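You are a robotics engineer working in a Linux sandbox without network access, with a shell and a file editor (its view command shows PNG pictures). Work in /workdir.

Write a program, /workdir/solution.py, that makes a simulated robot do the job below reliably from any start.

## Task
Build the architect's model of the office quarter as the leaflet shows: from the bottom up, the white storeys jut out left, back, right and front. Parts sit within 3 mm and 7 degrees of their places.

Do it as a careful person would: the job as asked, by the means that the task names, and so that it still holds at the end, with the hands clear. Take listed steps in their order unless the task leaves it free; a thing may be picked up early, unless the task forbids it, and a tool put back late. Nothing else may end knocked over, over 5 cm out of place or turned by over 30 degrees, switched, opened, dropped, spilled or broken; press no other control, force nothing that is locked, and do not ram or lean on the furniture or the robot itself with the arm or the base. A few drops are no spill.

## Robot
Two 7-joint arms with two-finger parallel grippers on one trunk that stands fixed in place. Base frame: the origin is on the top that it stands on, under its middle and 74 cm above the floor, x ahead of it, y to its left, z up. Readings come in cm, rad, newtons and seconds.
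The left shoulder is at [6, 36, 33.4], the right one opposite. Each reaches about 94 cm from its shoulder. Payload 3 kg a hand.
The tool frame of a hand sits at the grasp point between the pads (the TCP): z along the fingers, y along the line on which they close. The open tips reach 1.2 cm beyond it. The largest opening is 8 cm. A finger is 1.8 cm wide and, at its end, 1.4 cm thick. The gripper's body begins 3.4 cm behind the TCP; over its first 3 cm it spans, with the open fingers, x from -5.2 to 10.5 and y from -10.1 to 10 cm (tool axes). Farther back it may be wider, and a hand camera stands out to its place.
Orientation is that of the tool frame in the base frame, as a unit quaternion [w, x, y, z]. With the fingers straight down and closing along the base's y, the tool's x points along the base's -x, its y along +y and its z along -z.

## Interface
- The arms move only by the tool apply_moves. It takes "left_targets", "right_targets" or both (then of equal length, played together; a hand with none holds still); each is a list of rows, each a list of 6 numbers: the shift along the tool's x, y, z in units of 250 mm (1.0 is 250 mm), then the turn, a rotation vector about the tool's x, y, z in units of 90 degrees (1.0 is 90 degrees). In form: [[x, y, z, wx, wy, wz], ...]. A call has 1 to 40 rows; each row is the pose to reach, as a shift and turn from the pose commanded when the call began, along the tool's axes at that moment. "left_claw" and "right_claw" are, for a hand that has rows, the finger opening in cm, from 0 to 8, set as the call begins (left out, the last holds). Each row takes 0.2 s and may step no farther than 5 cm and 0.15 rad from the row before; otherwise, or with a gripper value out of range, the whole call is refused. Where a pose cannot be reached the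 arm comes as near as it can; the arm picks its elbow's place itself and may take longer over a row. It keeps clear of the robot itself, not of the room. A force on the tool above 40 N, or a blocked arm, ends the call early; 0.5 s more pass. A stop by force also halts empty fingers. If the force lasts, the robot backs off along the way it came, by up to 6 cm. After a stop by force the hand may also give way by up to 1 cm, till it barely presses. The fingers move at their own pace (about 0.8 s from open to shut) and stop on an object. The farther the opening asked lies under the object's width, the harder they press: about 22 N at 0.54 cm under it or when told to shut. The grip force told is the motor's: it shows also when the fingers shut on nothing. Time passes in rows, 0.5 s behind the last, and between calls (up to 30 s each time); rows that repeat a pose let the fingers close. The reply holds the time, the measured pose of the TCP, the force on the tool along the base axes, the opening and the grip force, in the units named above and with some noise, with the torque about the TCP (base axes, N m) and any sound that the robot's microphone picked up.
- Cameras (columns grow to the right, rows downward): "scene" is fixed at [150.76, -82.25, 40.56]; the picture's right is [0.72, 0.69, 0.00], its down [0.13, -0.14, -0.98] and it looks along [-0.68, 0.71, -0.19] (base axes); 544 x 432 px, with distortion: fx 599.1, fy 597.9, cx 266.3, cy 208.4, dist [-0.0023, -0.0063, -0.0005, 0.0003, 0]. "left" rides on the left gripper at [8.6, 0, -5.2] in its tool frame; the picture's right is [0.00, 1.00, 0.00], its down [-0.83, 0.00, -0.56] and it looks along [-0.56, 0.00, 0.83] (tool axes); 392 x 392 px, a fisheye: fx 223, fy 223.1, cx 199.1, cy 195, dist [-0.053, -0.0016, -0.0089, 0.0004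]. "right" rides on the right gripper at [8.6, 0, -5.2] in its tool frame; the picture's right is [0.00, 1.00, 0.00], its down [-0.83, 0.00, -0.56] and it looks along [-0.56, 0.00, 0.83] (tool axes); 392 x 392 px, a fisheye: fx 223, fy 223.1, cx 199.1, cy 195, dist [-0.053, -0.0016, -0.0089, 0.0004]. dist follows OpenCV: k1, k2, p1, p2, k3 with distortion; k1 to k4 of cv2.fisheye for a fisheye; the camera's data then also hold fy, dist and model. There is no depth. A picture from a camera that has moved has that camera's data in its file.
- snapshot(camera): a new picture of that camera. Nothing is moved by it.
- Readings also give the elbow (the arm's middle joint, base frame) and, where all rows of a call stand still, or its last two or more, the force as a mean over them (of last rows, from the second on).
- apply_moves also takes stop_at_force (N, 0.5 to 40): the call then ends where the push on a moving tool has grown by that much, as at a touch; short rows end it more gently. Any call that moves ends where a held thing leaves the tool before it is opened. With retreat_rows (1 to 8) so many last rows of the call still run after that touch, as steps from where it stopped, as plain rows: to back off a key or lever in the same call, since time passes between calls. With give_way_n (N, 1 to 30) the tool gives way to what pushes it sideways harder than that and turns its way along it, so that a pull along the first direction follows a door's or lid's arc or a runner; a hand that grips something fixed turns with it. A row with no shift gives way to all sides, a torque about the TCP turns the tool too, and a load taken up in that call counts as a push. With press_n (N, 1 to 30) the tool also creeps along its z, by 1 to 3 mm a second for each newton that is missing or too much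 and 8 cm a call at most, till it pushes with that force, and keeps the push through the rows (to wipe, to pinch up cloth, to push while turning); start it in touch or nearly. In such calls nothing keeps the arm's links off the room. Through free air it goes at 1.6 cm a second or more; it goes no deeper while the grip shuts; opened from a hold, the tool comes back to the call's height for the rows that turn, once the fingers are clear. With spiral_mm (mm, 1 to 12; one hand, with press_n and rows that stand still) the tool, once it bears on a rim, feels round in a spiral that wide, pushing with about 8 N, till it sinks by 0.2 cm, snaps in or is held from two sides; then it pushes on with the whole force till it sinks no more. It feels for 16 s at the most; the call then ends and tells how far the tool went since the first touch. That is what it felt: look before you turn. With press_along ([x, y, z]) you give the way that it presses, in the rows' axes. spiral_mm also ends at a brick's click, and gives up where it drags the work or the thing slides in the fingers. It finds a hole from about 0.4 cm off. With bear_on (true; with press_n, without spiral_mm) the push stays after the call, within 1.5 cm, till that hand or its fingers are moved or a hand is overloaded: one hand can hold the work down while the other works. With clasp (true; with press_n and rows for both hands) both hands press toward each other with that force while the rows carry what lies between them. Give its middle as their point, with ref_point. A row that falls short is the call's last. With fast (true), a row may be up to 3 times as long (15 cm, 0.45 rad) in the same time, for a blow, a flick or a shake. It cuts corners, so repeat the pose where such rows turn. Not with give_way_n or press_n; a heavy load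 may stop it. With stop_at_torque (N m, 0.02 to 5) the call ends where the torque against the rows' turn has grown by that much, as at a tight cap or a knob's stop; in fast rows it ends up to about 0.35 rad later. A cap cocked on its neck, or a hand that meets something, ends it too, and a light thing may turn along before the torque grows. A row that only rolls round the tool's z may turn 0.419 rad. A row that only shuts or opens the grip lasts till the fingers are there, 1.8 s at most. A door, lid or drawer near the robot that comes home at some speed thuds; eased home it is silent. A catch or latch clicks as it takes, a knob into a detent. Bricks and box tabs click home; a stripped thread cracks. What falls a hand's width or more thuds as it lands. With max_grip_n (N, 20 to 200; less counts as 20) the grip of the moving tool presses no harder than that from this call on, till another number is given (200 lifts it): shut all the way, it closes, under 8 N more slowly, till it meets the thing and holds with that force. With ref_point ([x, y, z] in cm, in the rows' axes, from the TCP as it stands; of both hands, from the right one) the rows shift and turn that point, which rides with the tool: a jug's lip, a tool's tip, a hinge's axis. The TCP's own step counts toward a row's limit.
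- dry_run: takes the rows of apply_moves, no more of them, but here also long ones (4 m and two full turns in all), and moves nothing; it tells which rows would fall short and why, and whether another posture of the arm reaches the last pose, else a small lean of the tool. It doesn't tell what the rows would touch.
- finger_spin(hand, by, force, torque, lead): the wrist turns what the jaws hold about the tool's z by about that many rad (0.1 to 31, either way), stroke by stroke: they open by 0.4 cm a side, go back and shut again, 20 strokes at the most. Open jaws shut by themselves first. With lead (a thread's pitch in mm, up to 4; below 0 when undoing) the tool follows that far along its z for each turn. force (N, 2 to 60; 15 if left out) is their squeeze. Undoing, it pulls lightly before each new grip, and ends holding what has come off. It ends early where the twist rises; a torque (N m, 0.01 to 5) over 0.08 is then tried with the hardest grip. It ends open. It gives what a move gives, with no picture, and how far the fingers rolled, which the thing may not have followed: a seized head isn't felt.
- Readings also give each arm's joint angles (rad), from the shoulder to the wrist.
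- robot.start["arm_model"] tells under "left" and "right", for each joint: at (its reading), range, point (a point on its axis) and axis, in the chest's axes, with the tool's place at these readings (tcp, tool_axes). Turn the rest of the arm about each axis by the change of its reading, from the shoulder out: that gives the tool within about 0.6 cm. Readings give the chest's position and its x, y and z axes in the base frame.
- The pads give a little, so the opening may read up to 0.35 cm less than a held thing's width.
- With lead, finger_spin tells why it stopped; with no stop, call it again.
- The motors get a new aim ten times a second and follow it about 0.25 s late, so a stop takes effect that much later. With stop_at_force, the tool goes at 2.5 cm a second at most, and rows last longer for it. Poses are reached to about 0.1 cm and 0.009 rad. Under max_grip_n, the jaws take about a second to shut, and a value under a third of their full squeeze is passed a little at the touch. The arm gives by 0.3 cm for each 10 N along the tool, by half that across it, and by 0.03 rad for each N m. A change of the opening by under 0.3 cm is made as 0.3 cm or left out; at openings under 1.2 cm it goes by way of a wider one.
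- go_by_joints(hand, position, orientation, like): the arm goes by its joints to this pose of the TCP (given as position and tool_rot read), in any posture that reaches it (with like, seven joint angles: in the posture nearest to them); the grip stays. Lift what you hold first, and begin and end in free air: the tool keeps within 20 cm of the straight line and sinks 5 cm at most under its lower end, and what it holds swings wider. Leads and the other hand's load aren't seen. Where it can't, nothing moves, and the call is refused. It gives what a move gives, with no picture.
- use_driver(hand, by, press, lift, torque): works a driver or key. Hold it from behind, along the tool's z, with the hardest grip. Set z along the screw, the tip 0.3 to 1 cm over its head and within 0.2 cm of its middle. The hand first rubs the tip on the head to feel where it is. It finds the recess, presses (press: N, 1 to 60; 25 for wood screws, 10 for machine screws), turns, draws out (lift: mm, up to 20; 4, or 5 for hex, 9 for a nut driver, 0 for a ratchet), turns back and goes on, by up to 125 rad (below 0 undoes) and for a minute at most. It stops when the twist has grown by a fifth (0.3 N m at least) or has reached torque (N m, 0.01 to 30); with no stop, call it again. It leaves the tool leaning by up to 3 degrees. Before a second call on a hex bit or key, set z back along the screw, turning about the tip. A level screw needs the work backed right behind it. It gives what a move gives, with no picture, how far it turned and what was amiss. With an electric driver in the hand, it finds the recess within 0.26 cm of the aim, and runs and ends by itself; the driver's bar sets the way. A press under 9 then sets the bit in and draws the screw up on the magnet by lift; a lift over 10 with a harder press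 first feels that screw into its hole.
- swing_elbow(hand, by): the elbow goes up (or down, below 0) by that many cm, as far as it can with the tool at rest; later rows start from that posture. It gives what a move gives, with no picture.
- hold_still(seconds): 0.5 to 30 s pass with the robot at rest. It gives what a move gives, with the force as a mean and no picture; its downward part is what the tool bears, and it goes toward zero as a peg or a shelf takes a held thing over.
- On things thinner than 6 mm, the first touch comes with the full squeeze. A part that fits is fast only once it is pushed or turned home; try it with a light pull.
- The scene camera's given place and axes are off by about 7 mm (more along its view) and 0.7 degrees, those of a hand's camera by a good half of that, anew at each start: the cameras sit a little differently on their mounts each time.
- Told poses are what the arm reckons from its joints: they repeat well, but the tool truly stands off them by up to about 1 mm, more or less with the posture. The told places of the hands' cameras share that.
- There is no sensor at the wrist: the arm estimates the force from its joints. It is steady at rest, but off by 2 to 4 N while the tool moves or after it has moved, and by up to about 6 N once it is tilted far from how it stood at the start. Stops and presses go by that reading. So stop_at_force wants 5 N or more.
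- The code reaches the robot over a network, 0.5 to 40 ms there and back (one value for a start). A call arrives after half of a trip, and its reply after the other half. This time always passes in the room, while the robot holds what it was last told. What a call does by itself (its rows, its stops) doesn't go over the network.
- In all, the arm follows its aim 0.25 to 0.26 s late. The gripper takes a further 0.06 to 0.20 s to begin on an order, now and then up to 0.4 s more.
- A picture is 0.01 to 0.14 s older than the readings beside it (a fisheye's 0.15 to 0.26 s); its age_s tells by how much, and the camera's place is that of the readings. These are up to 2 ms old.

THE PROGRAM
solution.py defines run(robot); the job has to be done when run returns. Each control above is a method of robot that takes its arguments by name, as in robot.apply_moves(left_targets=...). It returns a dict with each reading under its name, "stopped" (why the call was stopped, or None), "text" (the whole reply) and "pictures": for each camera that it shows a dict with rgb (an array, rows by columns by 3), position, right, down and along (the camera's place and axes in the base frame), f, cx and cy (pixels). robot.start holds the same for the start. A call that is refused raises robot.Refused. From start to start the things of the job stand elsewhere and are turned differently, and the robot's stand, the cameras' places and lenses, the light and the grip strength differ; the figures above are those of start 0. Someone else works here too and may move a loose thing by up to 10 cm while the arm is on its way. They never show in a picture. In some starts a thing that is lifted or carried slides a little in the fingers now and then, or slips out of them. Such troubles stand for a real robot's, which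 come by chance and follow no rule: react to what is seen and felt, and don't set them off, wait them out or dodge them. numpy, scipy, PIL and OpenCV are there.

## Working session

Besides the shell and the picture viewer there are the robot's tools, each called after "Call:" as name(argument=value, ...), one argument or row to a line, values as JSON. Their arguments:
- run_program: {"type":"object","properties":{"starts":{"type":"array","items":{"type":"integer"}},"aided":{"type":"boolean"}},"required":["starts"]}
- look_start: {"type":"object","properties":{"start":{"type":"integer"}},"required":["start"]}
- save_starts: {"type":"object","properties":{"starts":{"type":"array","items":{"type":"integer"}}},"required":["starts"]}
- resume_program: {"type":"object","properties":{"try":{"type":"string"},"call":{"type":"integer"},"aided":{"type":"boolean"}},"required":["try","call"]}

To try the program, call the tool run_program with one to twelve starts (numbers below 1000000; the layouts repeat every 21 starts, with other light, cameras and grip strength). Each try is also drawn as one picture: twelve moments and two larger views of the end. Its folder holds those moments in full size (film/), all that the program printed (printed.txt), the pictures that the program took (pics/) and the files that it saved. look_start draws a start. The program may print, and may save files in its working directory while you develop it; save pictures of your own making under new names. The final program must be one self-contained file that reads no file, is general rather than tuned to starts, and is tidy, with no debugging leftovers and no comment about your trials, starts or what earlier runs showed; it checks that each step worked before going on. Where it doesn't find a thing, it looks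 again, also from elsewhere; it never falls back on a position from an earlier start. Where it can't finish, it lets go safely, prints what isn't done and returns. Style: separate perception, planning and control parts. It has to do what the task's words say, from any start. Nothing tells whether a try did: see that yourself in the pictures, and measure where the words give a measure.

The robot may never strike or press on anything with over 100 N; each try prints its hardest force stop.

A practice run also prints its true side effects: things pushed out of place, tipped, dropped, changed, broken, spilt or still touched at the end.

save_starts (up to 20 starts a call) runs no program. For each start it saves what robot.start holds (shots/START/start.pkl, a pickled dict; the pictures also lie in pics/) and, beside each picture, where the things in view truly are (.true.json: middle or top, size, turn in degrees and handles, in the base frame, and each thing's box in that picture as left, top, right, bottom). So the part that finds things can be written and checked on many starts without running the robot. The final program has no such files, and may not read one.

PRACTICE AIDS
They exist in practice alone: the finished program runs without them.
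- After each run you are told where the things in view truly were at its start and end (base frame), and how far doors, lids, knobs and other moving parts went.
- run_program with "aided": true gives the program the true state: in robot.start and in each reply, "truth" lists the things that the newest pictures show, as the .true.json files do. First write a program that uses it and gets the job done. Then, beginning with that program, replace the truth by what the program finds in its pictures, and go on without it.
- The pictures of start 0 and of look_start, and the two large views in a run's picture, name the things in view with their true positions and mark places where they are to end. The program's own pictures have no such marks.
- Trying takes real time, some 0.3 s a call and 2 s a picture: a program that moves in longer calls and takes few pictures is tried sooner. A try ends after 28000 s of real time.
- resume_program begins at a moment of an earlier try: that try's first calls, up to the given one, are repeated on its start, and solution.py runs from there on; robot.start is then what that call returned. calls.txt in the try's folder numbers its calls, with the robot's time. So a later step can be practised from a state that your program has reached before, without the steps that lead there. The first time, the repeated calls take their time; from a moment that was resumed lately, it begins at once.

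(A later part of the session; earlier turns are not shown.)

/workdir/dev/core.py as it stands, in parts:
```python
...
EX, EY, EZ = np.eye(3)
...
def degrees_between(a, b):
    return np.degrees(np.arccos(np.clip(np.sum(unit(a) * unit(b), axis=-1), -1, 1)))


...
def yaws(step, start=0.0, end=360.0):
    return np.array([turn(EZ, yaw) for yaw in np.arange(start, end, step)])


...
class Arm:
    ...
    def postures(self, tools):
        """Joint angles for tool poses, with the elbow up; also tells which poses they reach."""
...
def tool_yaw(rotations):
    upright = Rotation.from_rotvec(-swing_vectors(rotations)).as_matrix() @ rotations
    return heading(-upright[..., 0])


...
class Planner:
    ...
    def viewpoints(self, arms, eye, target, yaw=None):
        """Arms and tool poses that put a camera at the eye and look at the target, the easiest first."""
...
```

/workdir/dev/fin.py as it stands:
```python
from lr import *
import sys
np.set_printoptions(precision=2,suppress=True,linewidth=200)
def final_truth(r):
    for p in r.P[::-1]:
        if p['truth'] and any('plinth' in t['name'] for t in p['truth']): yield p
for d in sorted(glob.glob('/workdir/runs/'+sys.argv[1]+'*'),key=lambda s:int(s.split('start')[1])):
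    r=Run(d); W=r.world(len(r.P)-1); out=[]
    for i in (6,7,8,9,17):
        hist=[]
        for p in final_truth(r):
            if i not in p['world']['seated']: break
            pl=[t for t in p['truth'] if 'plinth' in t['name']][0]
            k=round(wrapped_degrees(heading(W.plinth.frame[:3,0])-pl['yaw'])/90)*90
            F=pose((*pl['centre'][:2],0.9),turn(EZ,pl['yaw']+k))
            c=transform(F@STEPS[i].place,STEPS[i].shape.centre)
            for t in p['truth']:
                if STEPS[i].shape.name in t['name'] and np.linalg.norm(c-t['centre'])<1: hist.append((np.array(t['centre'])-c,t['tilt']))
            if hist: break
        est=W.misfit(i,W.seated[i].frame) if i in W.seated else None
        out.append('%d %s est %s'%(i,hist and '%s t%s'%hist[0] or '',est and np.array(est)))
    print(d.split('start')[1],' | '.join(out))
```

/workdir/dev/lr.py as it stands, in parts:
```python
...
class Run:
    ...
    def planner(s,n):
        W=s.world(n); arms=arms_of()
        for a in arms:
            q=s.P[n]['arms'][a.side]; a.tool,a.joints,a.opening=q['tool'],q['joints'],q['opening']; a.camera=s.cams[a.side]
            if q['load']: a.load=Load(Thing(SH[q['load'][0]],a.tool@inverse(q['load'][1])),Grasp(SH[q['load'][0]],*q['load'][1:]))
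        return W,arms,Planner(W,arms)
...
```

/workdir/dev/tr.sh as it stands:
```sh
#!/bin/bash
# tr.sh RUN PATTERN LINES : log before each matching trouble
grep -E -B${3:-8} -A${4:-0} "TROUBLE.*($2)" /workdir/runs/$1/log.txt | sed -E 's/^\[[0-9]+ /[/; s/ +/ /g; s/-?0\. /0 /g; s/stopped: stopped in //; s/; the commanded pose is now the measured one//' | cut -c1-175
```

```bash
cd /workdir && grep -n "^def \|^class \|    def " src/3_perception.py && sed -n '/^def measure_held/,/^def [a-z_]*(.*$/p' src/3_perception.py
```

```text
18:def colour_tones(rgb):
23:def paint_match(tones, paints):
30:def finger_solids(opening, margin=0.0):
34:        def layer(z, inner, outer, half):
43:class Camera:
46:    def __init__(self):
50:    def take_white(self, plinth, views):
60:class View:
63:    def __init__(self, picture, camera, tool, opening):
80:    def frame(self):
84:    def eye(self):
87:    def project(self, points):
96:    def covers(self, pixels, margin=4):
101:    def sees(self, points, solids=()):
115:    def sample(image, pixels):
119:    def tones(self, pixels):
123:    def edge_field(self):
131:    def edge_maps(self):
138:    def paint_map(self, paint):
143:    def novelty(self, things):
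153:    def seed_map(self, shape, known):
162:def outline_samples(shape, eye):
188:def edge_samples(shape, eye):
211:def spot_weights(shape, eye):
222:def match_edges(shape, frame, view, solids, reach):
260:def twist_rows(matches, centre):
264:def robust_weights(matches, residuals, scale):
268:def belief(shift, spin, axes=np.eye(3)):
278:def judge(shape, frame, views, solids):
295:def fit(shape, frame, views, solids, prior, reaches=(6, 4, 3, 2, 2), expected=None):
315:def calibrate(plinth, views, solids):
349:def draw(weights, count):
356:def template(shape, direction):
364:def rate_poses(shape, rotations, anchors, views):
378:        def mean_of(maps, layers, pixels):
391:def best_poses(shape, rotations, middles, reach, step, views):
400:def anchored(shape, anchor, rotation):
405:def rest_rotations(shape):
416:def lookalikes(shape, frame):
423:def best_views(views, point, solids, count):
428:        def cost(view):
441:def plausibility(shape, frame, solids):
452:def levelled(shape, frame):
461:def settle(shape, frame, views, solids, reaches=(4, 3, 2, 2)):
463:    def rated(result, bonus=1.0):
477:def distinct_best(shape, rotations, scores, degrees, count):
487:def guesses(shape, seed, views):
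499:def examine(shape, seed, views, solids):
515:class Search:
518:    def __init__(self, world, views, points):
527:    def promise(self, shape):
535:    def find(self, shape, count):
564:def beyond_doubt(shape, result):
571:def same_place(shape, frame, other):
577:def scan(shape, rotations, middle, reach, views, solids, prior):
585:class Thing:
588:    def __init__(self, shape, frame, score=SURE):
592:    def move_to(self, frame):
597:class World:
600:    def __init__(self):
605:    def things(self):
608:    def solids(self, without=None):
611:    def stack_tops(self):
615:    def near_model(self, point):
618:    def place(self, index):
621:    def find_layout(self, views, middle):
638:    def calibrate(self, views):
643:    def track_layout(self, views):
648:    def move_plinth(self, frame):
653:    def track_plinth(self, views, hiding=()):
661:    def find_plinth(self, views):
668:    def track(self, thing, views, hiding=(), slack=0.3):
682:    def track_loose(self, views, target=None):
699:    def forget(self, thing):
704:    def credit(self, shape, result):
709:    def missing(self, held=()):
714:    def aim(self, index):
724:    def open_steps(self):
728:    def misfit(self, index, frame):
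738:def measure_held(shape, expected, view, solids, height_known=False):
def measure_held(shape, expected, view, solids, height_known=False):
    """Fits a part between the fingers. It may have slid or swung there since it was at the expected pose."""
    axes, height = view.tool[:3, :3], belief((9, 9, 0.02 if height_known else 9), 90)
    tilt = 4 if shape.is_peg else 1.5
    best = fit(shape, expected, [view], solids, belief((0.15, 0.05, 0.08), (tilt, tilt + 1, tilt), axes) + height, (5, 3, 2, 2))
    loose = belief((0.4, 0.06, 0.4), (tilt, 12, tilt), axes) + height
    small = [*itertools.product([0], [0] if height_known else (0, 0.4, 0.8), (0, -12, 12)), (-0.6, 0, 0), (0.6, 0, 0)]
    large = itertools.product((0, -0.8, 0.8, -1.6, 1.6), (0, 0.7), (0, -25, 25, -50, 50))
    for slips, gain in ((small, 1.15 if shape.is_round else 1.06), (large, 1.5)):
        starts = [twisted(expected, np.r_[aside * axes[:, 0] - drop * EZ, np.radians(swing) * axes[:, 1]], view.tool[:3, 3])
                  for aside, drop, swing in slips]
        slid = max((fit(shape, start, [view], solids, loose, (7, 4, 3, 2, 2)) for start in starts), key=lambda result: result.score)
        if slid.score > max(gain * best.score, 0.7 * DOUBTFUL):
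            best = slid
        if best.score > DOUBTFUL:
            break
    return best
```

```bash
cd /workdir && sed -n 330,600p src/4_planning.py
```

```text
class Way:
    """Finds paths for a moving body among obstacles. One that escapes may begin too near, if it gets no nearer."""

    def __init__(self, body, obstacles, escapes):
        self.body, self.obstacles, self.escapes = body, obstacles, escapes

    def straight(self, start, end, least, long_way=False):
        """Tool poses that keep the least gap, in shorter rows where it is narrow; else None."""
        tools, narrowest = leg(start, end, long_way), CRUISE_GAP
        widest = self.obstacles.gap(self.body, start) if self.escapes else np.inf
        for tool in tools:
            gap = self.obstacles.gap(self.body, tool)
            if gap < min(least, widest - 0.1):
                return None
            narrowest, widest = min(narrowest, gap), max(widest, gap)
        return tools if narrowest >= CRUISE_GAP else leg(start, end, long_way, ROW_SHIFT / 3)

    def near(self, start, end, resting):
        """A straight path that comes no closer to things than the body is at a resting pose."""
        return self.straight(start, end, min(self.obstacles.gap(self.body, resting) - 0.15, LEAST_GAP))

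    def over(self, start, goal):
        """Paths that go up, across and down, the lowest first."""
        twist, least = twist_between(start, goal), CRUISE_GAP
        nearby = np.linalg.norm(twist[:2]) < 3 and np.linalg.norm(twist[3:]) < 0.2
        if nearby:
            least = np.clip(0.8 * min(self.obstacles.gap(self.body, end) for end in (start, goal)), LEAST_GAP, CRUISE_GAP)
        for height in np.arange(min(start[2, 3], goal[2, 3]), 46, 2.5):
            first, last = (raised(end, max(0, height - end[2, 3])) for end in (start, goal))
            for long_way in (False, True):
                lowest = min((self.body.skin @ tool[2, :3]).min() + tool[2, 3] for tool in [first] + leg(first, last, long_way))
                across = self.straight(first, last, least, long_way) if lowest >= CRUISE_FLOOR or nearby > long_way else None
                if across is not None:
                    up, down = self.near(start, first, start), self.near(last, goal, goal)
                    if up is None or down is None:
                        return
                    yield up + across + down


class Planner:
    """Chooses grasps, handovers, viewpoints and routes that keep clear of what is known."""

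    def __init__(self, world, arms):
        self.world, self.arms = world, arms
        self.failures = []

    def other(self, arm):
        return next(other for other in self.arms if other is not arm)

    def obstacles(self, without=()):
        return Body.joined([TABLE, UNSEEN] + [thing.body for thing in self.world.things if thing not in without])

    def route(self, arm, goal, opening=None):
        """Tool poses to a goal, or None if there is no way. At either end the hand may first draw back."""
        body, obstacles = arm.moving_body(opening), Body.joined([self.obstacles(), self.other(arm).standing_body()])
        for out, back, escapes in ((0, 0, False), (6, 0, False), (0, 6, False), (6, 6, False), (12, 12, False), (0, 0, True)):
            way, start, end = Way(body, obstacles, escapes), backed(arm.tool, out), backed(goal, back)
            leaving, arriving = way.near(arm.tool, start, arm.tool), way.near(end, goal, goal)
            if leaving is not None and arriving is not None:
                for tools in itertools.islice(way.over(start, end), 8):
                    if arm.can_follow(leaving + tools + arriving + [goal], way.obstacles):
                        return leaving + tools + arriving
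        return None

    def way_up(self, arm):
        """Tool poses straight up into free air, whatever the elbow does on the way; else None."""
        way = Way(arm.moving_body(), Body.joined([self.obstacles(), self.other(arm).standing_body()]), True)
        return way.near(arm.tool, raised(arm.tool, max(0, FREE_AIR - arm.tool[2, 3])), arm.tool)

    def viewpoints(self, arms, eye, target, yaw=None):
        """Arms and tool poses that put a camera at the eye and look at the target, the easiest first."""
        obstacles, options = self.obstacles(), []
        uprights = yaws(30, yaw or 0, (yaw or 0) + 359) @ POINTING_DOWN
        rotations = np.array([rotation_onto(upright @ CAMERA_MOUNT[:3, 2], unit(target - eye)) @ upright for upright in uprights])
        tools = np.array([pose(eye - rotation @ CAMERA_MOUNT[:3, 3], rotation) for rotation in rotations])
        for arm in arms:
            wish = tool_yaw(arm.tool[:3, :3]) if yaw is None else yaw
            costs = arm.strain(tools, obstacles) + (degrees_between(rotations[..., 2], -EZ) / 40) ** 2
            costs += np.abs(wrapped_degrees(tool_yaw(rotations) - wish)) / (120 if yaw is None else 20)
            costs += np.linalg.norm(arm.tool[:3, 3] - eye) / 40
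            body = arm.moving_body(8.0 if arm.load is None else None)
            options += [(cost, arm, tool) for cost, tool in zip(costs, tools) if cost < np.inf
                        and obstacles.gap(body, tool) >= CRUISE_GAP and transform(tool, body.skin)[:, 2].min() >= CRUISE_FLOOR]
        return [option[1:] for option in sorted(options, key=lambda option: option[0])]

    def note_failure(self, stance):
        self.failures.append((stance.arm, stance.frame @ stance.grasp.hold))

    def doubted(self, stance):
        """The stance, at a higher cost for each time that one like it has failed."""
        if stance.frame is None:
            return stance
        twists = [twist_between(tool, stance.frame @ stance.grasp.hold) for arm, tool in self.failures if arm is stance.arm]
        alike = sum(np.linalg.norm(twist[:3]) < 1.5 and np.linalg.norm(twist[3:]) < 0.3 for twist in twists)
        return stance._replace(cost=stance.cost + 2.0 * alike)

    def source(self, thing, ignored=(), least=LEAST_GAP, foreseen=()):
        frames = rolled_level(thing.shape, thing.frame) @ thing.shape.symmetries
        obstacles = Body.joined([self.obstacles([thing, *ignored]), *foreseen])
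        return Site(thing.shape, frames, obstacles, 62, focus=thing.centre + 0.3 * EZ, least=least)

    def seat(self, index, ignored):
        step, aim = STEPS[index], self.world.aim(index)
        return Site(step.shape, aim @ step.shape.symmetries, self.obstacles(ignored), 95,
                    focus=aim[:3, 3] + (step.depth + 0.3) * EZ, blind_cost=BLIND_COST)

    def free_spots(self, thing, shunned, least):
        """A site with the roomiest spots of the board near a part but far from shunned points, and its rests there."""
        shape, board = thing.shape, self.world.board
        spots = transform(board.frame, grid((0, 0, RACK_TOP), BOARD.corners.max(0)[:2] - shape.radius - 2, 1.5))
        others = [solid for solid in self.world.solids(thing) if solid is not board.body.solids[0]]
        room = Body(others).distances(spots, shape.radius + 4) - shape.radius
        costs = 2 * (1 - room / 4) ** 2 + np.linalg.norm(spots - thing.centre, axis=1) / 30 + np.where(room < 0.3, 50, 0)
        for point in shunned:
            costs += (16 - np.linalg.norm(spots - point, axis=1)).clip(0)
        costs += 2 - self.world.leaflet.body.distances(spots, 12) / 12 - self.world.plinth.body.distances(spots, 12) / 12
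        costs += (np.abs(spots[:, 1]) > 45) + (spots[:, 0] < 40)
        rests = [(np.eye(3), 8 * shape.is_peg), (turn(EX, 90), 3), (turn(EX, -90), 3), (turn(EX, 180), 9)]
        frames, frame_costs = [], []
        for _ in range(3):
            spot, cost = spots[costs.argmin()], costs.min()
            costs[np.linalg.norm(spots - spot, axis=1) < 8] = np.inf
            for (rest, rest_cost), yaw in itertools.product(rests[:2] if shape.is_peg else rests, yaws(30)):
                frame = pose(spot - yaw @ rest @ shape.centre, yaw @ rest)
                frame = raised(frame, BOARD_TOP - transform(frame, shape.skin)[:, 2].min())
                if not shape.is_round or shape.is_peg or abs(rest[2, 2]) > 0.5:
                    for symmetry in shape.symmetries[::6 if shape.is_round else 4]:
                        frames.append(frame @ symmetry)
                        frame_costs.append(cost + rest_cost)
        return Site(shape, np.array(frames), self.obstacles([thing]), 62, np.array(frame_costs), least=least)

    def stances(self, site, budget, target=None, firm=True):
        """The stances at a site within a budget, the cheapest first; with a target, only those that may suit that too."""
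        result, sites = [], [site, target] if target else [site]
        for grasp in grasps(site.shape):
            spare = budget - grasp.cost
            if (grasp.firm or not firm) and sum(each.lean_costs(grasp).min() for each in sites) <= spare \
                    and grasp.fits and sum(each.open_costs(grasp).min() for each in sites) <= spare:
                result += [self.doubted(site.stance(arm, grasp)) for arm in self.arms]
        result = [stance._replace(cost=stance.cost + stance.grasp.cost) for stance in result]
        return sorted((stance for stance in result if stance.cost < np.inf), key=lambda stance: stance.cost)

    def meeting(self, thing, give, take):
        """The cost and the two stances for passing a part between the arms, or None."""
        obstacles = self.obstacles([thing])
        for cost, symmetry, opening, release in pairings(give.grasp, take.grasp)[:2]:
            frames, costs = self.meeting_frames(give, symmetry @ take.grasp.hold)
            sides = [(give.arm, give.grasp.hold), (take.arm, symmetry @ take.grasp.hold)]
            for arm, hold in sides:
                costs += arm.strain(np.r_[frames @ hold, frames @ backed(hold, STAND_OFF)], obstacles).reshape(2, -1).max(0) / 2
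            for index in np.argsort(costs)[:np.isfinite(costs).sum()]:
                tools = [frames[index] @ hold for _, hold in sides]
                if all(obstacles.gap(hand_body(4.0), tool) >= CRUISE_GAP + 0.4
                       and transform(tool, HAND_BACK.skin)[:, 2].min() > CRUISE_FLOOR for tool in tools):
                    return cost + costs[index], (give._replace(frame=frames[index], opening=release),
                                                 take._replace(frame=frames[index] @ symmetry, opening=opening))
        return None

    def meeting_frames(self, give, other_hold):
        """Poses of a part in the air, with their costs, at which the two hands that hold it form a V."""
        ours, theirs = give.grasp.hold[:3, 2], other_hold[:3, 2]
        up, aside = -unit(ours + theirs), unit(theirs - ours) * give.arm.outward
        upright = np.array([np.cross(aside, up), aside, up])
        frames, costs = [], []
        for spot, height, yaw, lean in itertools.product(grid(self.world.board.centre * (1, 0, 0), (0, 12), 12),
                                                         (15, 21, 32), (-25, 0, 25), (0, 20)):
            rotation = turn(EZ, yaw) @ turn(EY, lean) @ upright
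            frames.append(pose(spot + height * EZ - rotation @ give.grasp.hold[:3, 3], rotation))
            costs.append((height - 15) / 12 + 0.5 * (np.linalg.norm((spot - self.world.plinth.centre)[:2]) < 14))
        return np.array(frames), np.array(costs)

    def direct_plans(self, thing, picks, target, seats):
        drops = [self.doubted(target.stance(pick.arm, pick.grasp)) for pick in picks]
        return [Plan(pick.cost + drop.cost, thing, pick, None, drop, seats) for pick, drop in zip(picks, drops) if drop.cost < np.inf]

    def handover_plans(self, thing, picks, drops, budget):
        pairs = [(pick.cost + drop.cost + HANDOVER_COST, pick, drop) for pick in picks for drop in drops if pick.arm is not drop.arm]
        plans = []
        for cost, pick, drop in sorted(pairs, key=lambda pair: pair[0])[:150]:
            if cost > budget or len(plans) >= 4:
                break
            meeting = self.meeting(thing, pick, drop)
            if meeting:
                plans.append(Plan(cost + meeting[0], thing, pick, meeting[1], drop, True))
        return plans

    def plan_seating(self, index, things, ignored=(), held=None):
        """The cheapest plan that takes one of the things, or the one held in a stance, to a step's seat."""
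        sites = [(thing, None if held else self.source(thing, ignored), self.seat(index, [thing, *ignored])) for thing in things]
        best = None
        for budget in (0.7, 2, 4, 7, 11, 16):
            plans = []
            for thing, source, target in sites:
                plans += self.direct_plans(thing, [held] if held else self.stances(source, budget, target), target, True)
                if budget > HANDOVER_COST:
                    spare = (budget - HANDOVER_COST) / 2 + 1
                    picks = [held] if held else self.stances(source, spare)
                    plans += self.handover_plans(thing, picks, self.stances(target, spare), budget + 3)
            best = min(plans, key=lambda plan: plan.cost, default=None)
            if best and best.cost <= 1.2 * budget + 1.8:
                break
        return best

    def plan_set_down(self, thing, held=None, shunned=(), least=LEAST_GAP):
        """The cheapest plan that takes a thing, or the one held in a stance, to a free spot."""
        target = self.free_spots(thing, shunned, least if held else LEAST_GAP)
        source = None if held else self.source(thing, least=least)
        for budget in (3, 7, 12):
            picks = [held] if held else self.stances(source, budget, firm=False)
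            picks = [pick for arm in self.arms for pick in [pick for pick in picks if pick.arm is arm][:4]]
            plans = self.direct_plans(thing, picks, target, False)
            if plans:
                return min(plans, key=lambda plan: plan.cost)
        return None

    def in_the_way(self, thing, frame, heights):
        """The loose parts that a thing would meet on its way straight up from a frame."""
        return [other for other in self.world.loose if other is not thing
                and min(other.body.gap(thing.shape.body, raised(frame, height)) for height in heights)
                < (min(other.body.gap(thing.shape.body, frame), 0) - 0.2 if heights[0] else 0.2)]

    def crowd_round(self, index, things):
        """The loose parts that keep the hand from the best way to do a step, and the points where they do."""
        wish = self.plan_seating(index, things, self.world.loose)
        if wish is None:
            return [], []
        stances = wish.pick, wish.drop
        return [other for other in self.world.loose if other is not wish.thing and any(
            approach(other.body, stance.frame @ stance.grasp.hold, stance.grasp.width)[0] > 2 for stance in stances)
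        ], [stance.frame[:3, 3] for stance in stances]

    def detours(self, index, free, covers, desperate):
        """Plans, or None for each that fails, that make a step easier by moving a part to a free spot."""
        for thing in covers:
            yield self.plan_set_down(thing)
        for thing in free:
            yield None if thing.moves else self.plan_set_down(thing)
        crowd, points = self.crowd_round(index, free)
        for thing in sorted(crowd, key=lambda thing: thing.moves):
            yield None if thing.moves > 1 else self.plan_set_down(thing, shunned=points)
        for least, thing in itertools.product((0.0, -0.2), covers + free + crowd) if desperate else ():
            yield self.plan_set_down(thing, shunned=[thing.centre], least=least)

    def plan_rescue(self, thing):
        """A plan that takes a part away if the growing model would shut it in; else None."""
        world = self.world
        if world.plinth.body.distances(thing.centre[None], 12)[0] >= 12:
            return None
        last = max(index for index, step in enumerate(STEPS) if step.shape is thing.shape)
        model = [STEPS[index].shape.body.placed(world.place(index)) for index in range(last)]
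        site = self.source(thing, world.loose, foreseen=model)
        for stance in (stance for budget in (0.5, 3, 7, 10) for stance in self.stances(site, budget, firm=False)):
            if approach(Body.joined([UNSEEN, *model]), stance.frame @ stance.grasp.hold, stance.grasp.width, 0.5)[1]:
                return None
        return self.plan_set_down(thing)

    def plan_step(self, index):
        """The next thing to carry for a step: its part, or first a part to a spot where it is not in the way."""
        kind = [thing for thing in self.world.loose if thing.shape is STEPS[index].shape]
        covers = {thing: self.in_the_way(thing, self.world.aim(index), (0, 1.5, 3))
                  + self.in_the_way(thing, thing.frame, (0.7, 1.5, 3)) for thing in kind}
        free = [thing for thing in kind if not covers[thing]]
        plan = self.plan_seating(index, free)
        if plan and plan.cost < DETOUR_COST:
            return plan
        covers = list(dict.fromkeys(other for thing in kind for other in covers[thing]))
        return next(filter(None, self.detours(index, free, covers, plan is None)), plan)
```

```bash
cd /workdir && sed -n 564,737p src/3_perception.py; sed -n 278,314p src/3_perception.py
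```

```text
def beyond_doubt(shape, result):
    """Whether a find needs no closer look. From afar, slants of round parts are hard to tell, and so are sockets from studs."""
    if shape.is_peg:
        return shape is not SPIRE and result.score > SURE + 0.1
    return result.frame[2, 2] > 0.8 and result.score > SURE + 0.1 * shape.is_round


def same_place(shape, frame, other):
    """Whether two parts of a kind would cut into each other."""
    core = shape.anchor + 0.6 * (shape.solids[0].corners - shape.anchor)
    return shape.solids[0].distance(transform(inverse(other) @ frame, core)).min() < 0


def scan(shape, rotations, middle, reach, views, solids, prior):
    """The best fit of a large thing whose anchor lies at the height of a middle, and within reach of it."""
    scores, anchors = best_poses(shape, rotations, grid(middle, reach, 3.0), 1.2, 0.6, views)
    fits = [fit(shape, anchored(shape, anchors[index], rotations[index]), views, solids, prior, (8, 6, 4, 3, 2, 2))
            for index in np.argsort(-scores)[:6]]
    return max(fits, key=lambda result: result.score)


class Thing:
    """A shape at a pose, with the score of the fit that put it there and how often it has been set down."""

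    def __init__(self, shape, frame, score=SURE):
        self.shape, self.score, self.moves = shape, score, 0
        self.move_to(frame)

    def move_to(self, frame):
        self.frame = pose(frame[:3, 3], Rotation.from_matrix(frame[:3, :3]).as_matrix())
        self.body, self.centre = self.shape.body.placed(self.frame), transform(self.frame, self.shape.centre)


class World:
    """What is known of the things on the table: the layout, the loose parts and the model so far."""

    def __init__(self):
        self.board = self.leaflet = self.plinth = None
        self.loose, self.seated, self.phantoms = [], {}, []

    @property
    def things(self):
        return [thing for thing in (self.board, self.leaflet, self.plinth, *self.seated.values(), *self.loose) if thing]

    def solids(self, without=None):
        return [solid for thing in self.things if thing is not without for solid in thing.body.solids]

    def stack_tops(self):
        """The seated steps that carry no other part yet."""
        return sorted(set(self.seated) - {STEPS[index].carrier for index in self.seated})

    def near_model(self, point):
        return bool(self.seated) and self.plinth.body.distances(np.array([[*point[:2], PLINTH_TOP]]), 5.0)[0] < 5.0

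    def place(self, index):
        return self.plinth.frame @ STEPS[index].place

    def find_layout(self, views, middle):
        """Finds the plinth, the board and the leaflet in pictures from high up. Tells whether it did."""
        level = belief((3, 3, 0.05), (0.1, 0.1, 5))
        plinth = scan(PLINTH, yaws(3), (*middle, BOARD_TOP + PLINTH.anchor[2]), (15, 24), views, [], level)
        if plinth.score < DOUBTFUL:
            return False
        self.plinth = Thing(PLINTH, plinth.frame)
        for camera in {view.camera for view in views}:
            camera.take_white(plinth.frame, views)
        across = np.vstack([yaws(1.5, 66, 115), yaws(1.5, -114, -65)])
        board = scan(BOARD, across, (*self.plinth.centre[:2], BOARD.anchor[2]), (9, 15), views, self.plinth.body.solids, level)
        self.board = Thing(BOARD, board.frame)
        behind = self.board.centre * (1, 1, 0) + (-24, 0, LEAFLET_FOOT)
        leaflet = scan(LEAFLET, yaws(2, 60, 121) @ LEAFLET_LEAN, behind, (9, 27), views, [], belief((3, 3, 0.1), (1, 1, 5)))
        self.leaflet = Thing(LEAFLET, leaflet.frame)
        return min(board.score, leaflet.score) > DOUBTFUL / 2

    def calibrate(self, views):
        self.plinth.move_to(calibrate(self.plinth.frame, views, []))
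        for camera in {view.camera for view in views}:
            camera.take_white(self.plinth.frame, views)

    def track_layout(self, views):
        for thing, lean in ((self.board, 0.1), (self.leaflet, 1.0)):
            prior = belief((0.5, 0.5, 0.05), (lean, lean, 1))
            thing.move_to(fit(thing.shape, thing.frame, views, self.solids(thing), prior, (5, 3, 2)).frame)

    def move_plinth(self, frame):
        change = frame @ inverse(self.plinth.frame)
        for thing in [self.plinth, *self.seated.values()]:
            thing.move_to(change @ thing.frame)

    def track_plinth(self, views, hiding=()):
        """Refits the plinth, and the model with it, if enough of it is in sight. False if it is not where it was."""
        level = pose((*self.plinth.frame[:2, 3], BOARD_TOP), turn(EZ, heading(self.plinth.frame[:3, 0])))
        result = fit(PLINTH, level, views, self.solids(self.plinth) + list(hiding), belief((0.4, 0.4, 0.08), (0.12, 0.12, 1.5)))
        if result.score > DOUBTFUL and result.seen > 30:
            self.move_plinth(result.frame)
        return result.score > DOUBTFUL or result.seen < 60

    def find_plinth(self, views):
        middle = (*self.plinth.frame[:2, 3], BOARD_TOP + PLINTH.anchor[2])
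        result = scan(PLINTH, yaws(3), middle, 12, views, [], belief((3, 3, 0.05), (0.1, 0.1, 5)))
        if result.score > DOUBTFUL:
            self.move_plinth(result.frame)
        return self.track_plinth(views)

    def track(self, thing, views, hiding=(), slack=0.3):
        """Refits a part that is thought not to have moved, or only a little."""
        shape, solids = thing.shape, self.solids(thing) + list(hiding)
        lean = 4 if shape.is_peg else 1.5
        prior = belief((slack, slack, 0.06), (lean, lean, 5))
        result = fit(shape, thing.frame, views, solids, prior)
        if result.score < 0.7 * thing.score and result.seen > 5 and slack > 0.2:
            rotations = yaws(5, -20, 21) @ thing.frame[:3, :3]
            scores, anchors = best_poses(shape, rotations, [transform(thing.frame, shape.anchor)], 1.2, 0.15, views)
            nudged = fit(shape, anchored(shape, anchors[scores.argmax()], rotations[scores.argmax()]), views, solids, prior)
            if nudged.score > max(1.3 * result.score, 0.7 * thing.score):
                return nudged
        return result

    def track_loose(self, views, target=None):
        """Refits the loose parts that the views show well, and returns those that are gone, after dropping them."""
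        gone = []
        for thing in self.loose:
            near = [view for view in best_views(views, thing.centre, self.solids(thing), 3)
                    if np.linalg.norm(view.eye - thing.centre) < 27]
            if thing is target:
                near = views
            if near:
                result = self.track(thing, near)
                if result.score < min(0.55 * thing.score, DOUBTFUL) and (thing is target or result.seen > 15):
                    gone.append(thing)
                elif thing is target or result.score > 0.85 * thing.score:
                    thing.move_to(result.frame)
        self.loose = [thing for thing in self.loose if thing not in gone]
        return gone

    def forget(self, thing):
        """Drops a loose part that could not be taken. A find at the same place counts for less from now on."""
        self.loose.remove(thing)
        self.phantoms.append(thing)

    def credit(self, shape, result):
        """A find, with its score lowered for each time that no such part could be taken there."""
        count = sum(thing.shape is shape and same_place(shape, result.frame, thing.frame) for thing in self.phantoms)
        return result._replace(score=result.score * 0.85 ** count)

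    def missing(self, held=()):
        """How many parts of each kind are not accounted for."""
        known = [thing.shape for thing in [*self.loose, *self.seated.values(), *held]]
        return {shape: count - known.count(shape) for shape, count in KIT.items() if count > known.count(shape)}

    def aim(self, index):
        """Where to seat a step's part: at its place, but within the play of its socket on the carrier."""
        step, place = STEPS[index], self.place(index)
        if step.carrier is None:
            return place
        carrier = self.seated[step.carrier].frame
        offset = (carrier[:3, 3] - self.place(step.carrier)[:3, 3]) * (1, 1, 0)
        play = 0.0 if step.shape.is_peg else 0.08
        return shifted(place, unit(offset) * max(np.linalg.norm(offset) - play, 0))

    def open_steps(self):
        """The steps that are not done and have their carrier, in their order."""
        return [index for index, step in enumerate(STEPS) if index not in self.seated and step.carrier in (None, *self.seated)]

    def misfit(self, index, frame):
        """How far, in cm and degrees, a pose is from a step's place."""
        shape, place = STEPS[index].shape, self.place(index)
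        points = [shape.centre, shape.anchor]
        distance = np.linalg.norm(transform(frame, points) - transform(place, points), axis=1).max()
        if shape.is_round:
            return distance, degrees_between(frame[:3, 2], place[:3, 2])
        return distance, np.degrees(Rotation.from_matrix((inverse(frame) @ place @ shape.symmetries)[:, :3, :3]).magnitude().min())


def judge(shape, frame, views, solids):
    """How much of the shape's edges and paints the views show at this pose, and how much they could."""
    found = possible = painted = spots = 0.0
    for view in views:
        matches = match_edges(shape, frame, view, solids, 2)
        if matches is None:
            continue
        found += np.sum(matches.weights * matches.clarity * np.exp(-0.5 * (matches.offsets / 0.9) ** 2))
        possible += matches.weights.sum()
        points = transform(frame, shape.spot_points)
        facing = spot_weights(shape, transform(inverse(frame), view.eye)) * view.sees(points, solids)
        painted += facing @ paint_match(view.tones(view.project(points)[None])[0], shape.spot_paints) ** 0.5
        spots += facing.sum()
    edges, colour = found / (possible + 2), (painted + 0.3) / (spots + 0.5)
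    return Fit(frame, edges * np.sqrt(colour), edges, colour, possible, None)


def fit(shape, frame, views, solids, prior, reaches=(6, 4, 3, 2, 2), expected=None):
    """Moves a shape's pose onto the edges in the views, held by a prior about the expected pose."""
    expected = frame if expected is None else expected
    information = prior
    for reach in reaches:
        found = [m for m in (match_edges(shape, frame, view, solids, reach) for view in views) if m is not None]
        if not found:
            break
        matches = Matches(*(np.concatenate(column) for column in zip(*found)))
        centre = transform(frame, shape.centre)
        rows, pull = twist_rows(matches, centre), twist_between(frame, expected, shape.centre)
        twist = np.zeros(6)
        for scale in np.geomspace(reach, reach / 3.5, 4):
            weighted = rows.T * robust_weights(matches, matches.offsets - rows @ twist, scale)
            information = weighted @ rows + prior
            twist = np.linalg.solve(information, weighted @ matches.offsets + prior @ pull)
        frame = twisted(frame, twist, centre)
    return judge(shape, frame, views, solids)._replace(information=information)
```

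```bash
cd /workdir && for s in 13 17 19; do echo "== $s"; bash dev/tr.sh 012_start$s "fell short" 6 | cut -c1-220 | tail -14; done
```

```text
== 13
[c485 p132] confirm dome True [0.08 0.19]
[c485 p132] track footbridge score 0.44 (was 0.46) seen 114 moved [ 0.02 0.01 -0.03 -0.01 0.12 -0.16] truth d [-0.04 0.08 -0.15] tilt 0/0.4 dyaw -0.3
[c485 p132] confirm footbridge True [0.06 0.37]
[c485 p132] track tree score 0.53 (was 0.59) seen 82 moved [ 0.18 0.09 -0.02 -0.08 0.84 -0.14] truth far
[c485 p132] confirm tree 1 False [0.28 1.24]
[c485 p132] INSPECT tree 1
[c490 p133] TROUBLE the right arm did not get through: the arm fell short [46.45 20.78 26.84]
== 17
[c616 p178] confirm dome True [0.03 0.19]
[c616 p178] track footbridge score 0.38 (was 0.40) seen 121 moved [ 0.05 -0.02 0 -0.13 0.08 -0.02] truth d [0.18 0.01 0 ] tilt 0/0.2 dyaw -0.5
[c616 p178] confirm footbridge True [0.07 0.18]
[c616 p178] track tree score 0.44 (was 0.48) seen 82 moved [ 0.19 -0.09 -0.02 0.87 0.92 0.14] truth far
[c616 p178] confirm tree 1 False [0.24 1.29]
[c616 p178] INSPECT tree 1
[c621 p179] TROUBLE the right arm did not get through: the arm fell short [46.94 20.69 26.95]
== 19
[c530 p148] confirm dome True [0.07 0.21]
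[c530 p148] track footbridge score 0.41 (was 0.36) seen 116 moved [ 0.03 -0.07 -0.03 -0.18 0.11 0 ] truth d [ 0.12 -0.03 -0.09] tilt 0/0.2 dyaw -0.1
[c530 p148] confirm footbridge True [0.05 0.2 ]
[c530 p148] track tree score 0.47 (was 0.57) seen 83 moved [-0.05 0.26 -0.02 -1.25 -0.73 0.08] truth far
[c530 p148] confirm tree 1 False [0.28 2.26]
[c530 p148] INSPECT tree 1
[c535 p149] TROUBLE the right arm did not get through: the arm fell short [46.56 20.7 26.93]
```

```bash
cd /workdir/dev && OMP_NUM_THREADS=1 python3 fin.py 012_ 2>&1 | cut -c1-220 | head -40; cat debug.py | head -150
```

```text
3 6  est [0.06 1.33] | 7  est [0.02 1.27] | 8  est [0.06 0.95] | 9 [ 0.   0.1 -0. ] t0 est [0.05 1.21] | 17 [ 0.1 -0.  -0. ] t0 est [0.14 0.74]
5 6  est [0.04 1.26] | 7  est [0.07 0.91] | 8  est [0.08 1.31] | 9 [0.1  0.03 0.  ] t0 est [0.01 0.42] | 17 [ 0.1  -0.06 -0.  ] t0 est [0.15 0.77]
9 6  est [0.03 1.83] | 7  est [0.02 1.1 ] | 8 [-0.05  0.01  0.  ] t0 est [0.05 1.1 ] | 9  est [0.04 1.92] | 17 [ 0.01  0.17 -0.  ] t0 est [0.07 0.1 ]
12 6  est [0.05 1.31] | 7  est [0.02 1.34] | 8  est [0.07 1.31] | 9 [ 0.   0.1 -0. ] t0 est [0.06 1.37] | 17 [ 0.   0.1 -0. ] t0 est [0.03 0.53]
13 6  est [0.28 1.24] | 7  est [0.09 1.45] | 8  est [0.12 0.83] | 9 [-0.1  0.  -0. ] t0 est [0.06 1.06] | 17 [ 0.   0.1 -0. ] t0 est [0.08 0.65]
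14 6  est [0.02 1.31] | 7  est [0.02 0.4 ] | 8 [ 0.  0. -0.] t0 est [0.07 1.24] | 9  est [0.04 1.12] | 17  est None
15 6  est [0.06 0.72] | 7  est [0.07 1.92] | 8  est None | 9 [ 0.1  -0.03  0.  ] t0 est [0.13 1.31] | 17  est None
16 6  est [0.04 1.65] | 7  est [0.09 0.49] | 8  est [0.08 1.04] | 9 [ 0.1 -0.2 -0. ] t3 est [0.23 0.74] | 17 [ 0.1 -0.2 -0. ] t0 est [0.2  0.99]
17 6  est [0.24 1.29] | 7  est [0.08 1.55] | 8  est [0.09 0.93] | 9 [ 0.  0. -0.] t0 est [0.04 1.04] | 17 [ 0.2 -0.  -0. ] t0 est [0.13 0.6 ]
18 6 [-0. -0. -0.] t0 est [0.06 1.15] | 7  est [0.06 0.88] | 8  est [0.11 1.02] | 9  est [0.05 1.15] | 17  est None
19 6  est [0.28 2.26] | 7  est [0.14 1.16] | 8 [0.03 0.04 0.  ] t0 est [0.04 1.27] | 9  est [0.04 1.26] | 17 [ 0.09 -0.04 -0.  ] t0 est [0.1  0.59]
20 6 [ 0.08 -0.01  0.  ] t0 est [0.04 0.94] | 7  est [0.09 1.5 ] | 8  est [0.05 1.35] | 9  est [0.09 0.93] | 17 [ 0.    0.04 -0.  ] t0 est [0.07 0.44]


# ---------------- DEBUG ----------------
import pickle, time, traceback, sys
np.set_printoptions(precision=2, suppress=True, linewidth=200)
DBG = dict(n=0, calls=0, truth=None, t0=time.time(), log=None, builder=None)
def log(*a):
    DBG['log'].write('[%d c%d p%d] ' % (time.time() - DBG['t0'], DBG['calls'], DBG['n']) + ' '.join(str(x) for x in a) + '\n'); DBG['log'].flush()
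def fs(f):
    return '%s lean %.1f yaw %.1f' % (f[:3, 3], degrees_between(f[:3, 2], EZ), heading(f[:3, 0]))
def vs_truth(shape, frame):
    T = [t for t in DBG['truth'] or [] if shape.name in t['name']]
    if not T: return ''
    c = transform(frame, shape.centre); t = min(T, key=lambda t: np.linalg.norm(c - t['centre']))
    d = c - t['centre']
    if np.linalg.norm(d) > 3: return 'truth far'
    per = 360 / (shape.symmetry or 1e9)
    return 'truth d %s tilt %s/%.1f dyaw %.1f' % (d, t['tilt'], degrees_between(frame[:3, 2], EZ), (heading(frame[:3, 0]) - t['yaw'] + per / 2) % per - per / 2)
class Spy:
    def __init__(s, r): s.r = r; s.start = r.start; s.Refused = r.Refused
    def __getattr__(s, k):
        def f(**kw):
            DBG['calls'] += 1
            if DBG['calls'] > 800 or time.time() - DBG['t0'] > 6300: raise RuntimeError('debug limit')
            rep = getattr(s.r, k)(**kw)
            if k == 'snapshot':
                DBG['truth'] = rep.get('truth'); DBG['pic'] = rep['pictures'][kw['camera']]
            else:
                DBG['reply'] = rep
                if rep.get('stopped'): log('   stopped:', rep['stopped'][:60], '..', rep['stopped'][-90:])
            return rep
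        return f
def wrap(cls, name, after=None, before=None):
    old = getattr(cls, name) if cls else globals()[name]
    def new(*a, **k):
        if before: before(*a, **k)
        t = time.process_time(); r = old(*a, **k)
        if after: after(r, time.process_time() - t, *a, **k)
        return r
    if cls: setattr(cls, name, new)
    else: globals()[name] = new
def world_state(w):
    return dict(board=w.board and w.board.frame, leaflet=w.leaflet and w.leaflet.frame, plinth=w.plinth and w.plinth.frame,
                loose=[(t.shape.name, t.frame, t.score) for t in w.loose], seated={i: t.frame for i, t in w.seated.items()})
def _pic(v, dt, drv, arm):
    b = DBG['builder']; v.number = DBG['n']
    pickle.dump(dict(pic=DBG['pic'], truth=DBG['truth'], side=arm.side, tool=arm.tool, opening=arm.opening, joints=arm.joints, correction=arm.camera.correction, white=arm.camera.white, cams={a.side: (a.camera.correction, a.camera.white) for a in b.arms},
                     world=world_state(b.world), caller=[f.name for f in traceback.extract_stack()[-12:-2] if f.name != 'new'], call=DBG['calls'],
                     arms={a.side: dict(tool=a.tool, joints=a.joints, opening=a.opening, load=a.load and (a.load.thing.shape.name, a.load.grasp.hold, a.load.grasp.width)) for a in b.arms}),
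                open('v%03d.pkl' % DBG['n'], 'wb'))
    DBG['n'] += 1
wrap(Driver, 'picture', _pic)
wrap(None, 'scan', lambda r, dt, shape, *a: log('scan', shape.name, '%.2f' % r.score, fs(r.frame), '%.1fs' % dt))
wrap(World, 'calibrate', lambda r, dt, w, v: log('calibrated', fs(w.plinth.frame), [twist_between(np.eye(4), a.camera.correction) * (1, 1, 1, 57, 57, 57) for a in DBG['builder'].arms]))
wrap(World, 'track_layout', lambda r, dt, w, v: log('layout', fs(w.board.frame), fs(w.leaflet.frame)))
wrap(Search, 'find', lambda r, dt, s, shape, n: log('find', shape.name, '%.1fs' % dt, *['\n      %.2f %s %s' % (x.score, fs(x.frame), vs_truth(shape, x.frame)) for x in r]))
wrap(Builder, 'look_closer', lambda r, dt, b, shape, f, n: f and n and log('look_closer', *['\n      %.2f %s %s' % (x.score, fs(x.frame), vs_truth(shape, x.frame)) for x in b.world.loose if x.shape is shape]))
def ss(s):
    t = s.frame @ s.grasp.hold
    return '%s c%.1f tcp %s lean %.0f yaw %.0f w%.1f o%s hold %s' % (s.arm.side, s.cost, t[:3, 3], degrees_between(t[:3, 2], -EZ), tool_yaw(t[:3, :3]), s.grasp.width, s.opening, s.grasp.hold[:3, 3])
def _plan(p, dt, *a, **k):
    if p is None: return log('PLAN none %.1fs' % dt)
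    log('PLAN %s cost %.1f seats %s %.1fs\n      pick %s\n      drop %s' % (p.thing.shape.name, p.cost, p.seats, dt, ss(p.pick), ss(p.drop)), *['\n      meet ' + ss(s) for s in p.meeting or ()])
wrap(Planner, 'plan_step', _plan, lambda p, i: log('==== step', i, STEPS[i].name))
wrap(Planner, 'plan_set_down', _plan)
wrap(Planner, 'plan_rescue', lambda r, dt, p, t: (r or dt > 1.5) and log('RESCUE', t.shape.name, bool(r), '%.1fs' % dt))
wrap(Planner, 'route', lambda r, dt, p, arm, goal, *a: (r is None or dt > 2) and log('route', arm.side, r and len(r), '%.1fs' % dt, goal[:3, 3]))
def _track(r, dt, w, thing, views, *a):
    log('  track', thing.shape.name, 'score %.2f (was %.2f) seen %.0f' % (r.score, thing.score, r.seen), 'moved', twist_between(thing.frame, r.frame, thing.shape.centre) * (1, 1, 1, 57, 57, 57), vs_truth(thing.shape, r.frame))
wrap(World, 'track', _track)
def _fit(r, dt, shape, *a, **k):
    if shape is PLINTH: DBG['plinth'] = r
wrap(None, 'fit', _fit)
wrap(World, 'track_plinth', lambda r, dt, w, *a: log('  plinth', r, '%.2f seen %.0f' % (DBG['plinth'].score, DBG['plinth'].seen), fs(w.plinth.frame)))
def _held(r, dt, shape, expected, view, *a):
    t = twist_between(expected, r.frame, shape.centre); R = view.tool[:3, :3]
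    log('  held', shape.name, 'score %.2f' % r.score, 'moved(tool)', t[:3] @ R, t[3:] @ R * 57, vs_truth(shape, r.frame))
wrap(None, 'measure_held', _held)
wrap(Builder, 'check_offered', lambda r, dt, b, thing, st, views: log('  offered', twist_between(b.planner.other(st.arm).load_frame, thing.frame, thing.shape.centre) * (1, 1, 1, 57, 57, 57), vs_truth(thing.shape, thing.frame)))
wrap(Driver, 'close_on', lambda r, dt, d, arm, w: log('  closed', r, arm.opening, arm.squeeze))
def _feel(r, dt, d, arm, goal, *a):
    rep = DBG['reply']
    log('  feel', r, 'left to go', goal[:3, 3] - arm.tool[:3, 3], 'F', np.array(rep[arm.side + '_ft_force']), arm.load and ('load ' + fs(arm.load_frame)) or '')
wrap(Driver, 'feel', _feel)
wrap(Builder, 'lower', lambda r, dt, b, arm, i, g, f: log('  lower %.2f' % r, 'spiral' * f))
wrap(Builder, 'stands_home', lambda r, dt, b, arm, i: log('  stands_home', r, b.off_aim(arm, i), '%.1f' % degrees_between(arm.load_frame[:3, 2], EZ)))
wrap(Driver, 'relieve', lambda r, dt, d, arm, *a: log('  relieved', a, 'F %.1f' % arm.bearing))
wrap(Builder, 'unwind', before=lambda b, arm: log('UNWIND', arm.side, arm.tool[:3, 3], arm.joints))
wrap(Driver, 'raise_elbow', lambda r, dt, d, arm: log('  elbow', arm.side, arm.joints))
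wrap(Builder, 'inspect', before=lambda b, i: log('INSPECT', STEPS[i].name))
wrap(Builder, 'check_model', before=lambda b: log('==== check_model'))
wrap(Builder, 'confirm', lambda r, dt, b, i, v, m: log('  confirm', STEPS[i].name, r, np.array(b.world.misfit(i, b.world.seated[i].frame))))
wrap(Builder, 'recover', before=lambda b, t: log('TROUBLE', t, t.spot))
wrap(Builder, '__init__', lambda r, dt, b, robot: DBG.update(builder=b))
_run = run
def run(robot):
    DBG['log'] = open('log.txt', 'w'); DBG['t0'] = time.time()
    try:
        _run(Spy(robot))
    except Exception:
        log(traceback.format_exc()); print(traceback.format_exc()[-600:])
    log('end'); print('%.0f s, %d calls, %d pictures' % (time.time() - DBG['t0'], DBG['calls'], DBG['n']))
```

```bash
cd /workdir && ls runs/012_start13 | head; tail -12 runs/012_start13/calls.txt | cut -c1-250; sed -n 484,493p runs/012_start13/calls.txt | cut -c1-400; cd dev; cat lr.py
```

```text
calls.txt
film
film.png
log.txt
pics
printed.txt
solution.py
v000.pkl
v001.pkl
v002.pkl
490 1068.9 s apply_moves
491 1073.3 s apply_moves
492 1076.1 s apply_moves
493 1076.1 s snapshot
494 1079.8 s apply_moves
495 1079.8 s snapshot
496 1084.0 s apply_moves
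497 1084.0 s snapshot
498 1087.3 s apply_moves
499 1087.3 s snapshot
500 1093.0 s apply_moves
501 1094.7 s apply_moves
484 1054.2 s apply_moves
485 1054.2 s snapshot
486 1058.6 s apply_moves
487 1061.5 s apply_moves
488 1061.6 s snapshot
489 1064.5 s apply_moves
490 1068.9 s apply_moves
491 1073.3 s apply_moves
492 1076.1 s apply_moves
493 1076.1 s snapshot
from data import *
SH={s.name:s for s in KIT}
class R: pass
def arms_of(s=0):
    r=R(); r.start=pickle.load(open(f'/workdir/shots/{s}/start.pkl','rb')); return Driver(r).arms
class Run:
    def __init__(s,d,cal=-1):
        s.d=d if d[0]=='/' else '/workdir/runs/'+d; s.P=[pickle.load(open(f,'rb')) for f in sorted(glob.glob(s.d+'/v*.pkl'))]
        s.cams={'left':Camera(),'right':Camera()}
        for p in s.P:
            s.cams[p['side']].correction=p['correction']; s.cams[p['side']].white=p['white']
            for k,(c,w) in p.get('cams',{}).items(): s.cams[k].correction,s.cams[k].white=c,w
    def view(s,n):
        p=s.P[n]; v=View(p['pic'],s.cams[p['side']],p['tool'],p['opening']); v.pic=p['pic']; v.truth=p['truth']; v.n=n; return v
    def world(s,n):
        w=s.P[n]['world']; W=World()
        W.board,W.leaflet,W.plinth=Thing(BOARD,w['board']),Thing(LEAFLET,w['leaflet']),Thing(PLINTH,w['plinth'])
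        W.loose=[Thing(SH[a],f,sc) for a,f,sc in w['loose']]; W.seated={i:Thing(STEPS[i].shape,f) for i,f in w['seated'].items()}
        return W
    def planner(s,n):
        W=s.world(n); arms=arms_of()
        for a in arms:
            q=s.P[n]['arms'][a.side]; a.tool,a.joints,a.opening=q['tool'],q['joints'],q['opening']; a.camera=s.cams[a.side]
            if q['load']: a.load=Load(Thing(SH[q['load'][0]],a.tool@inverse(q['load'][1])),Grasp(SH[q['load'][0]],*q['load'][1:]))
        return W,arms,Planner(W,arms)
    def show(s,ns,k=2,box=None,cols=3,wn=None):
        ims=[]
        for n in ns:
            W=s.world(wn if wn is not None else min(n+1,len(s.P)-1)); it=[(t.shape,t.frame) for t in W.loose+list(W.seated.values())+[W.plinth]]
            for q in s.P[n]['arms'].values():
                if q['load']: it.append((SH[q['load'][0]],q['tool']@inverse(q['load'][1])))
            im=overlay(s.view(n),it,k,box); cv2.putText(im,str(n),(3,14),0,.5,(255,255,255)); ims.append(im)
        vis.sheet(ims,cols)
```

```bash
cd /workdir/dev && cat > t_x.py <<'E'
from lr import *
r=Run('012_start13')
for n in range(128,135):
    q=r.P[n]['arms']; print(n,r.P[n]['call'],r.P[n]['side'],q['right']['tool'][:3,3],q['right']['joints'],'yaw %.0f'%tool_yaw(q['right']['tool'][:3,:3]),'| L',q['left']['tool'][:3,3])
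W,arms,pl=r.planner(132)
t=W.seated[6]; print(t.centre)
for rot in yaws(120,45,404):
    tg=t.centre; off=rot@(12,0,11)
    for rise in (0,4,9,15):
        vp=pl.viewpoints(arms,tg+off+rise*EZ,tg)[:2]
        for a,tool in vp: print(rise,a.side,tool[:3,3],'lean %.0f yaw %.0f'%(degrees_between(tool[:3,2],-EZ),tool_yaw(tool[:3,:3])),a.postures(tool[None])[0][0])
        if vp: break
print(arms[1].limits.T)
E
OMP_NUM_THREADS=1 python3 t_x.py
```

```text
128 478 left [ 50.   -43.98  30.49] [-0.047 -0.272 -0.127  2.442 -0.045  0.969 -1.717] yaw 90 | L [56.44 19.24 23.26]
129 480 left [ 50.   -43.98  30.49] [-0.047 -0.272 -0.127  2.442 -0.045  0.969 -1.717] yaw 90 | L [42.69 20.44 23.32]
130 482 left [ 50.   -43.98  30.49] [-0.047 -0.272 -0.127  2.442 -0.045  0.969 -1.717] yaw 90 | L [43.38  4.04 22.87]
131 485 right [56.31  6.7  23.29] [ 0.424  0.527  0.291  1.59   0.012  1.173 -1.51 ] yaw 126 | L [50.01 43.96 30.44]
132 488 left [ 50.04 -43.97  30.45] [-0.063 -0.267 -0.112  2.436 -0.037  0.972 -1.723] yaw 90 | L [51.11 21.12 11.85]
133 493 left [ 50.27 -44.1   30.41] [-0.07  -0.262 -0.108  2.433 -0.031  0.969 -1.73 ] yaw 90 | L [50.1  20.64 14.76]
134 495 left [ 50.26 -44.11  30.41] [-0.07  -0.262 -0.108  2.433 -0.031  0.969 -1.73 ] yaw 90 | L [45.99 22.66 15.11]
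[48.762 19.983  4.011]
0 left [51.112 21.16  11.857] lean 15 yaw -126 [ 0.214  0.252  0.066  2.327  0.195  0.788 -2.078]
0 left [49.938 22.334 11.857] lean 15 yaw -144 [ 0.1    0.168  0.16   2.497  0.466  0.551 -2.659]
0 right [46.568 21.43  11.857] lean 15 yaw -6 [ 1.091  0.748 -0.103  1.528 -0.242  0.92   1.276]
0 left [46.568 21.43  11.857] lean 15 yaw -6 [ 0.181  0.085  0.251  2.737  0.634  0.084 -0.307]
4 right [50.41  17.218 14.429] lean 8 yaw 95 [ 0.806  0.681  0.049  1.559  0.13   0.957 -0.895]
4 right [48.717 16.764 14.429] lean 8 yaw 115 [ 0.889  0.559  0.     1.824  0.001  0.612 -1.114]
[[-2.862 -1.728 -2.862  0.105 -2.862 -0.576 -3.648]
 [ 2.862  1.728  2.862  3.037  2.862  3.124  2.077]]
```

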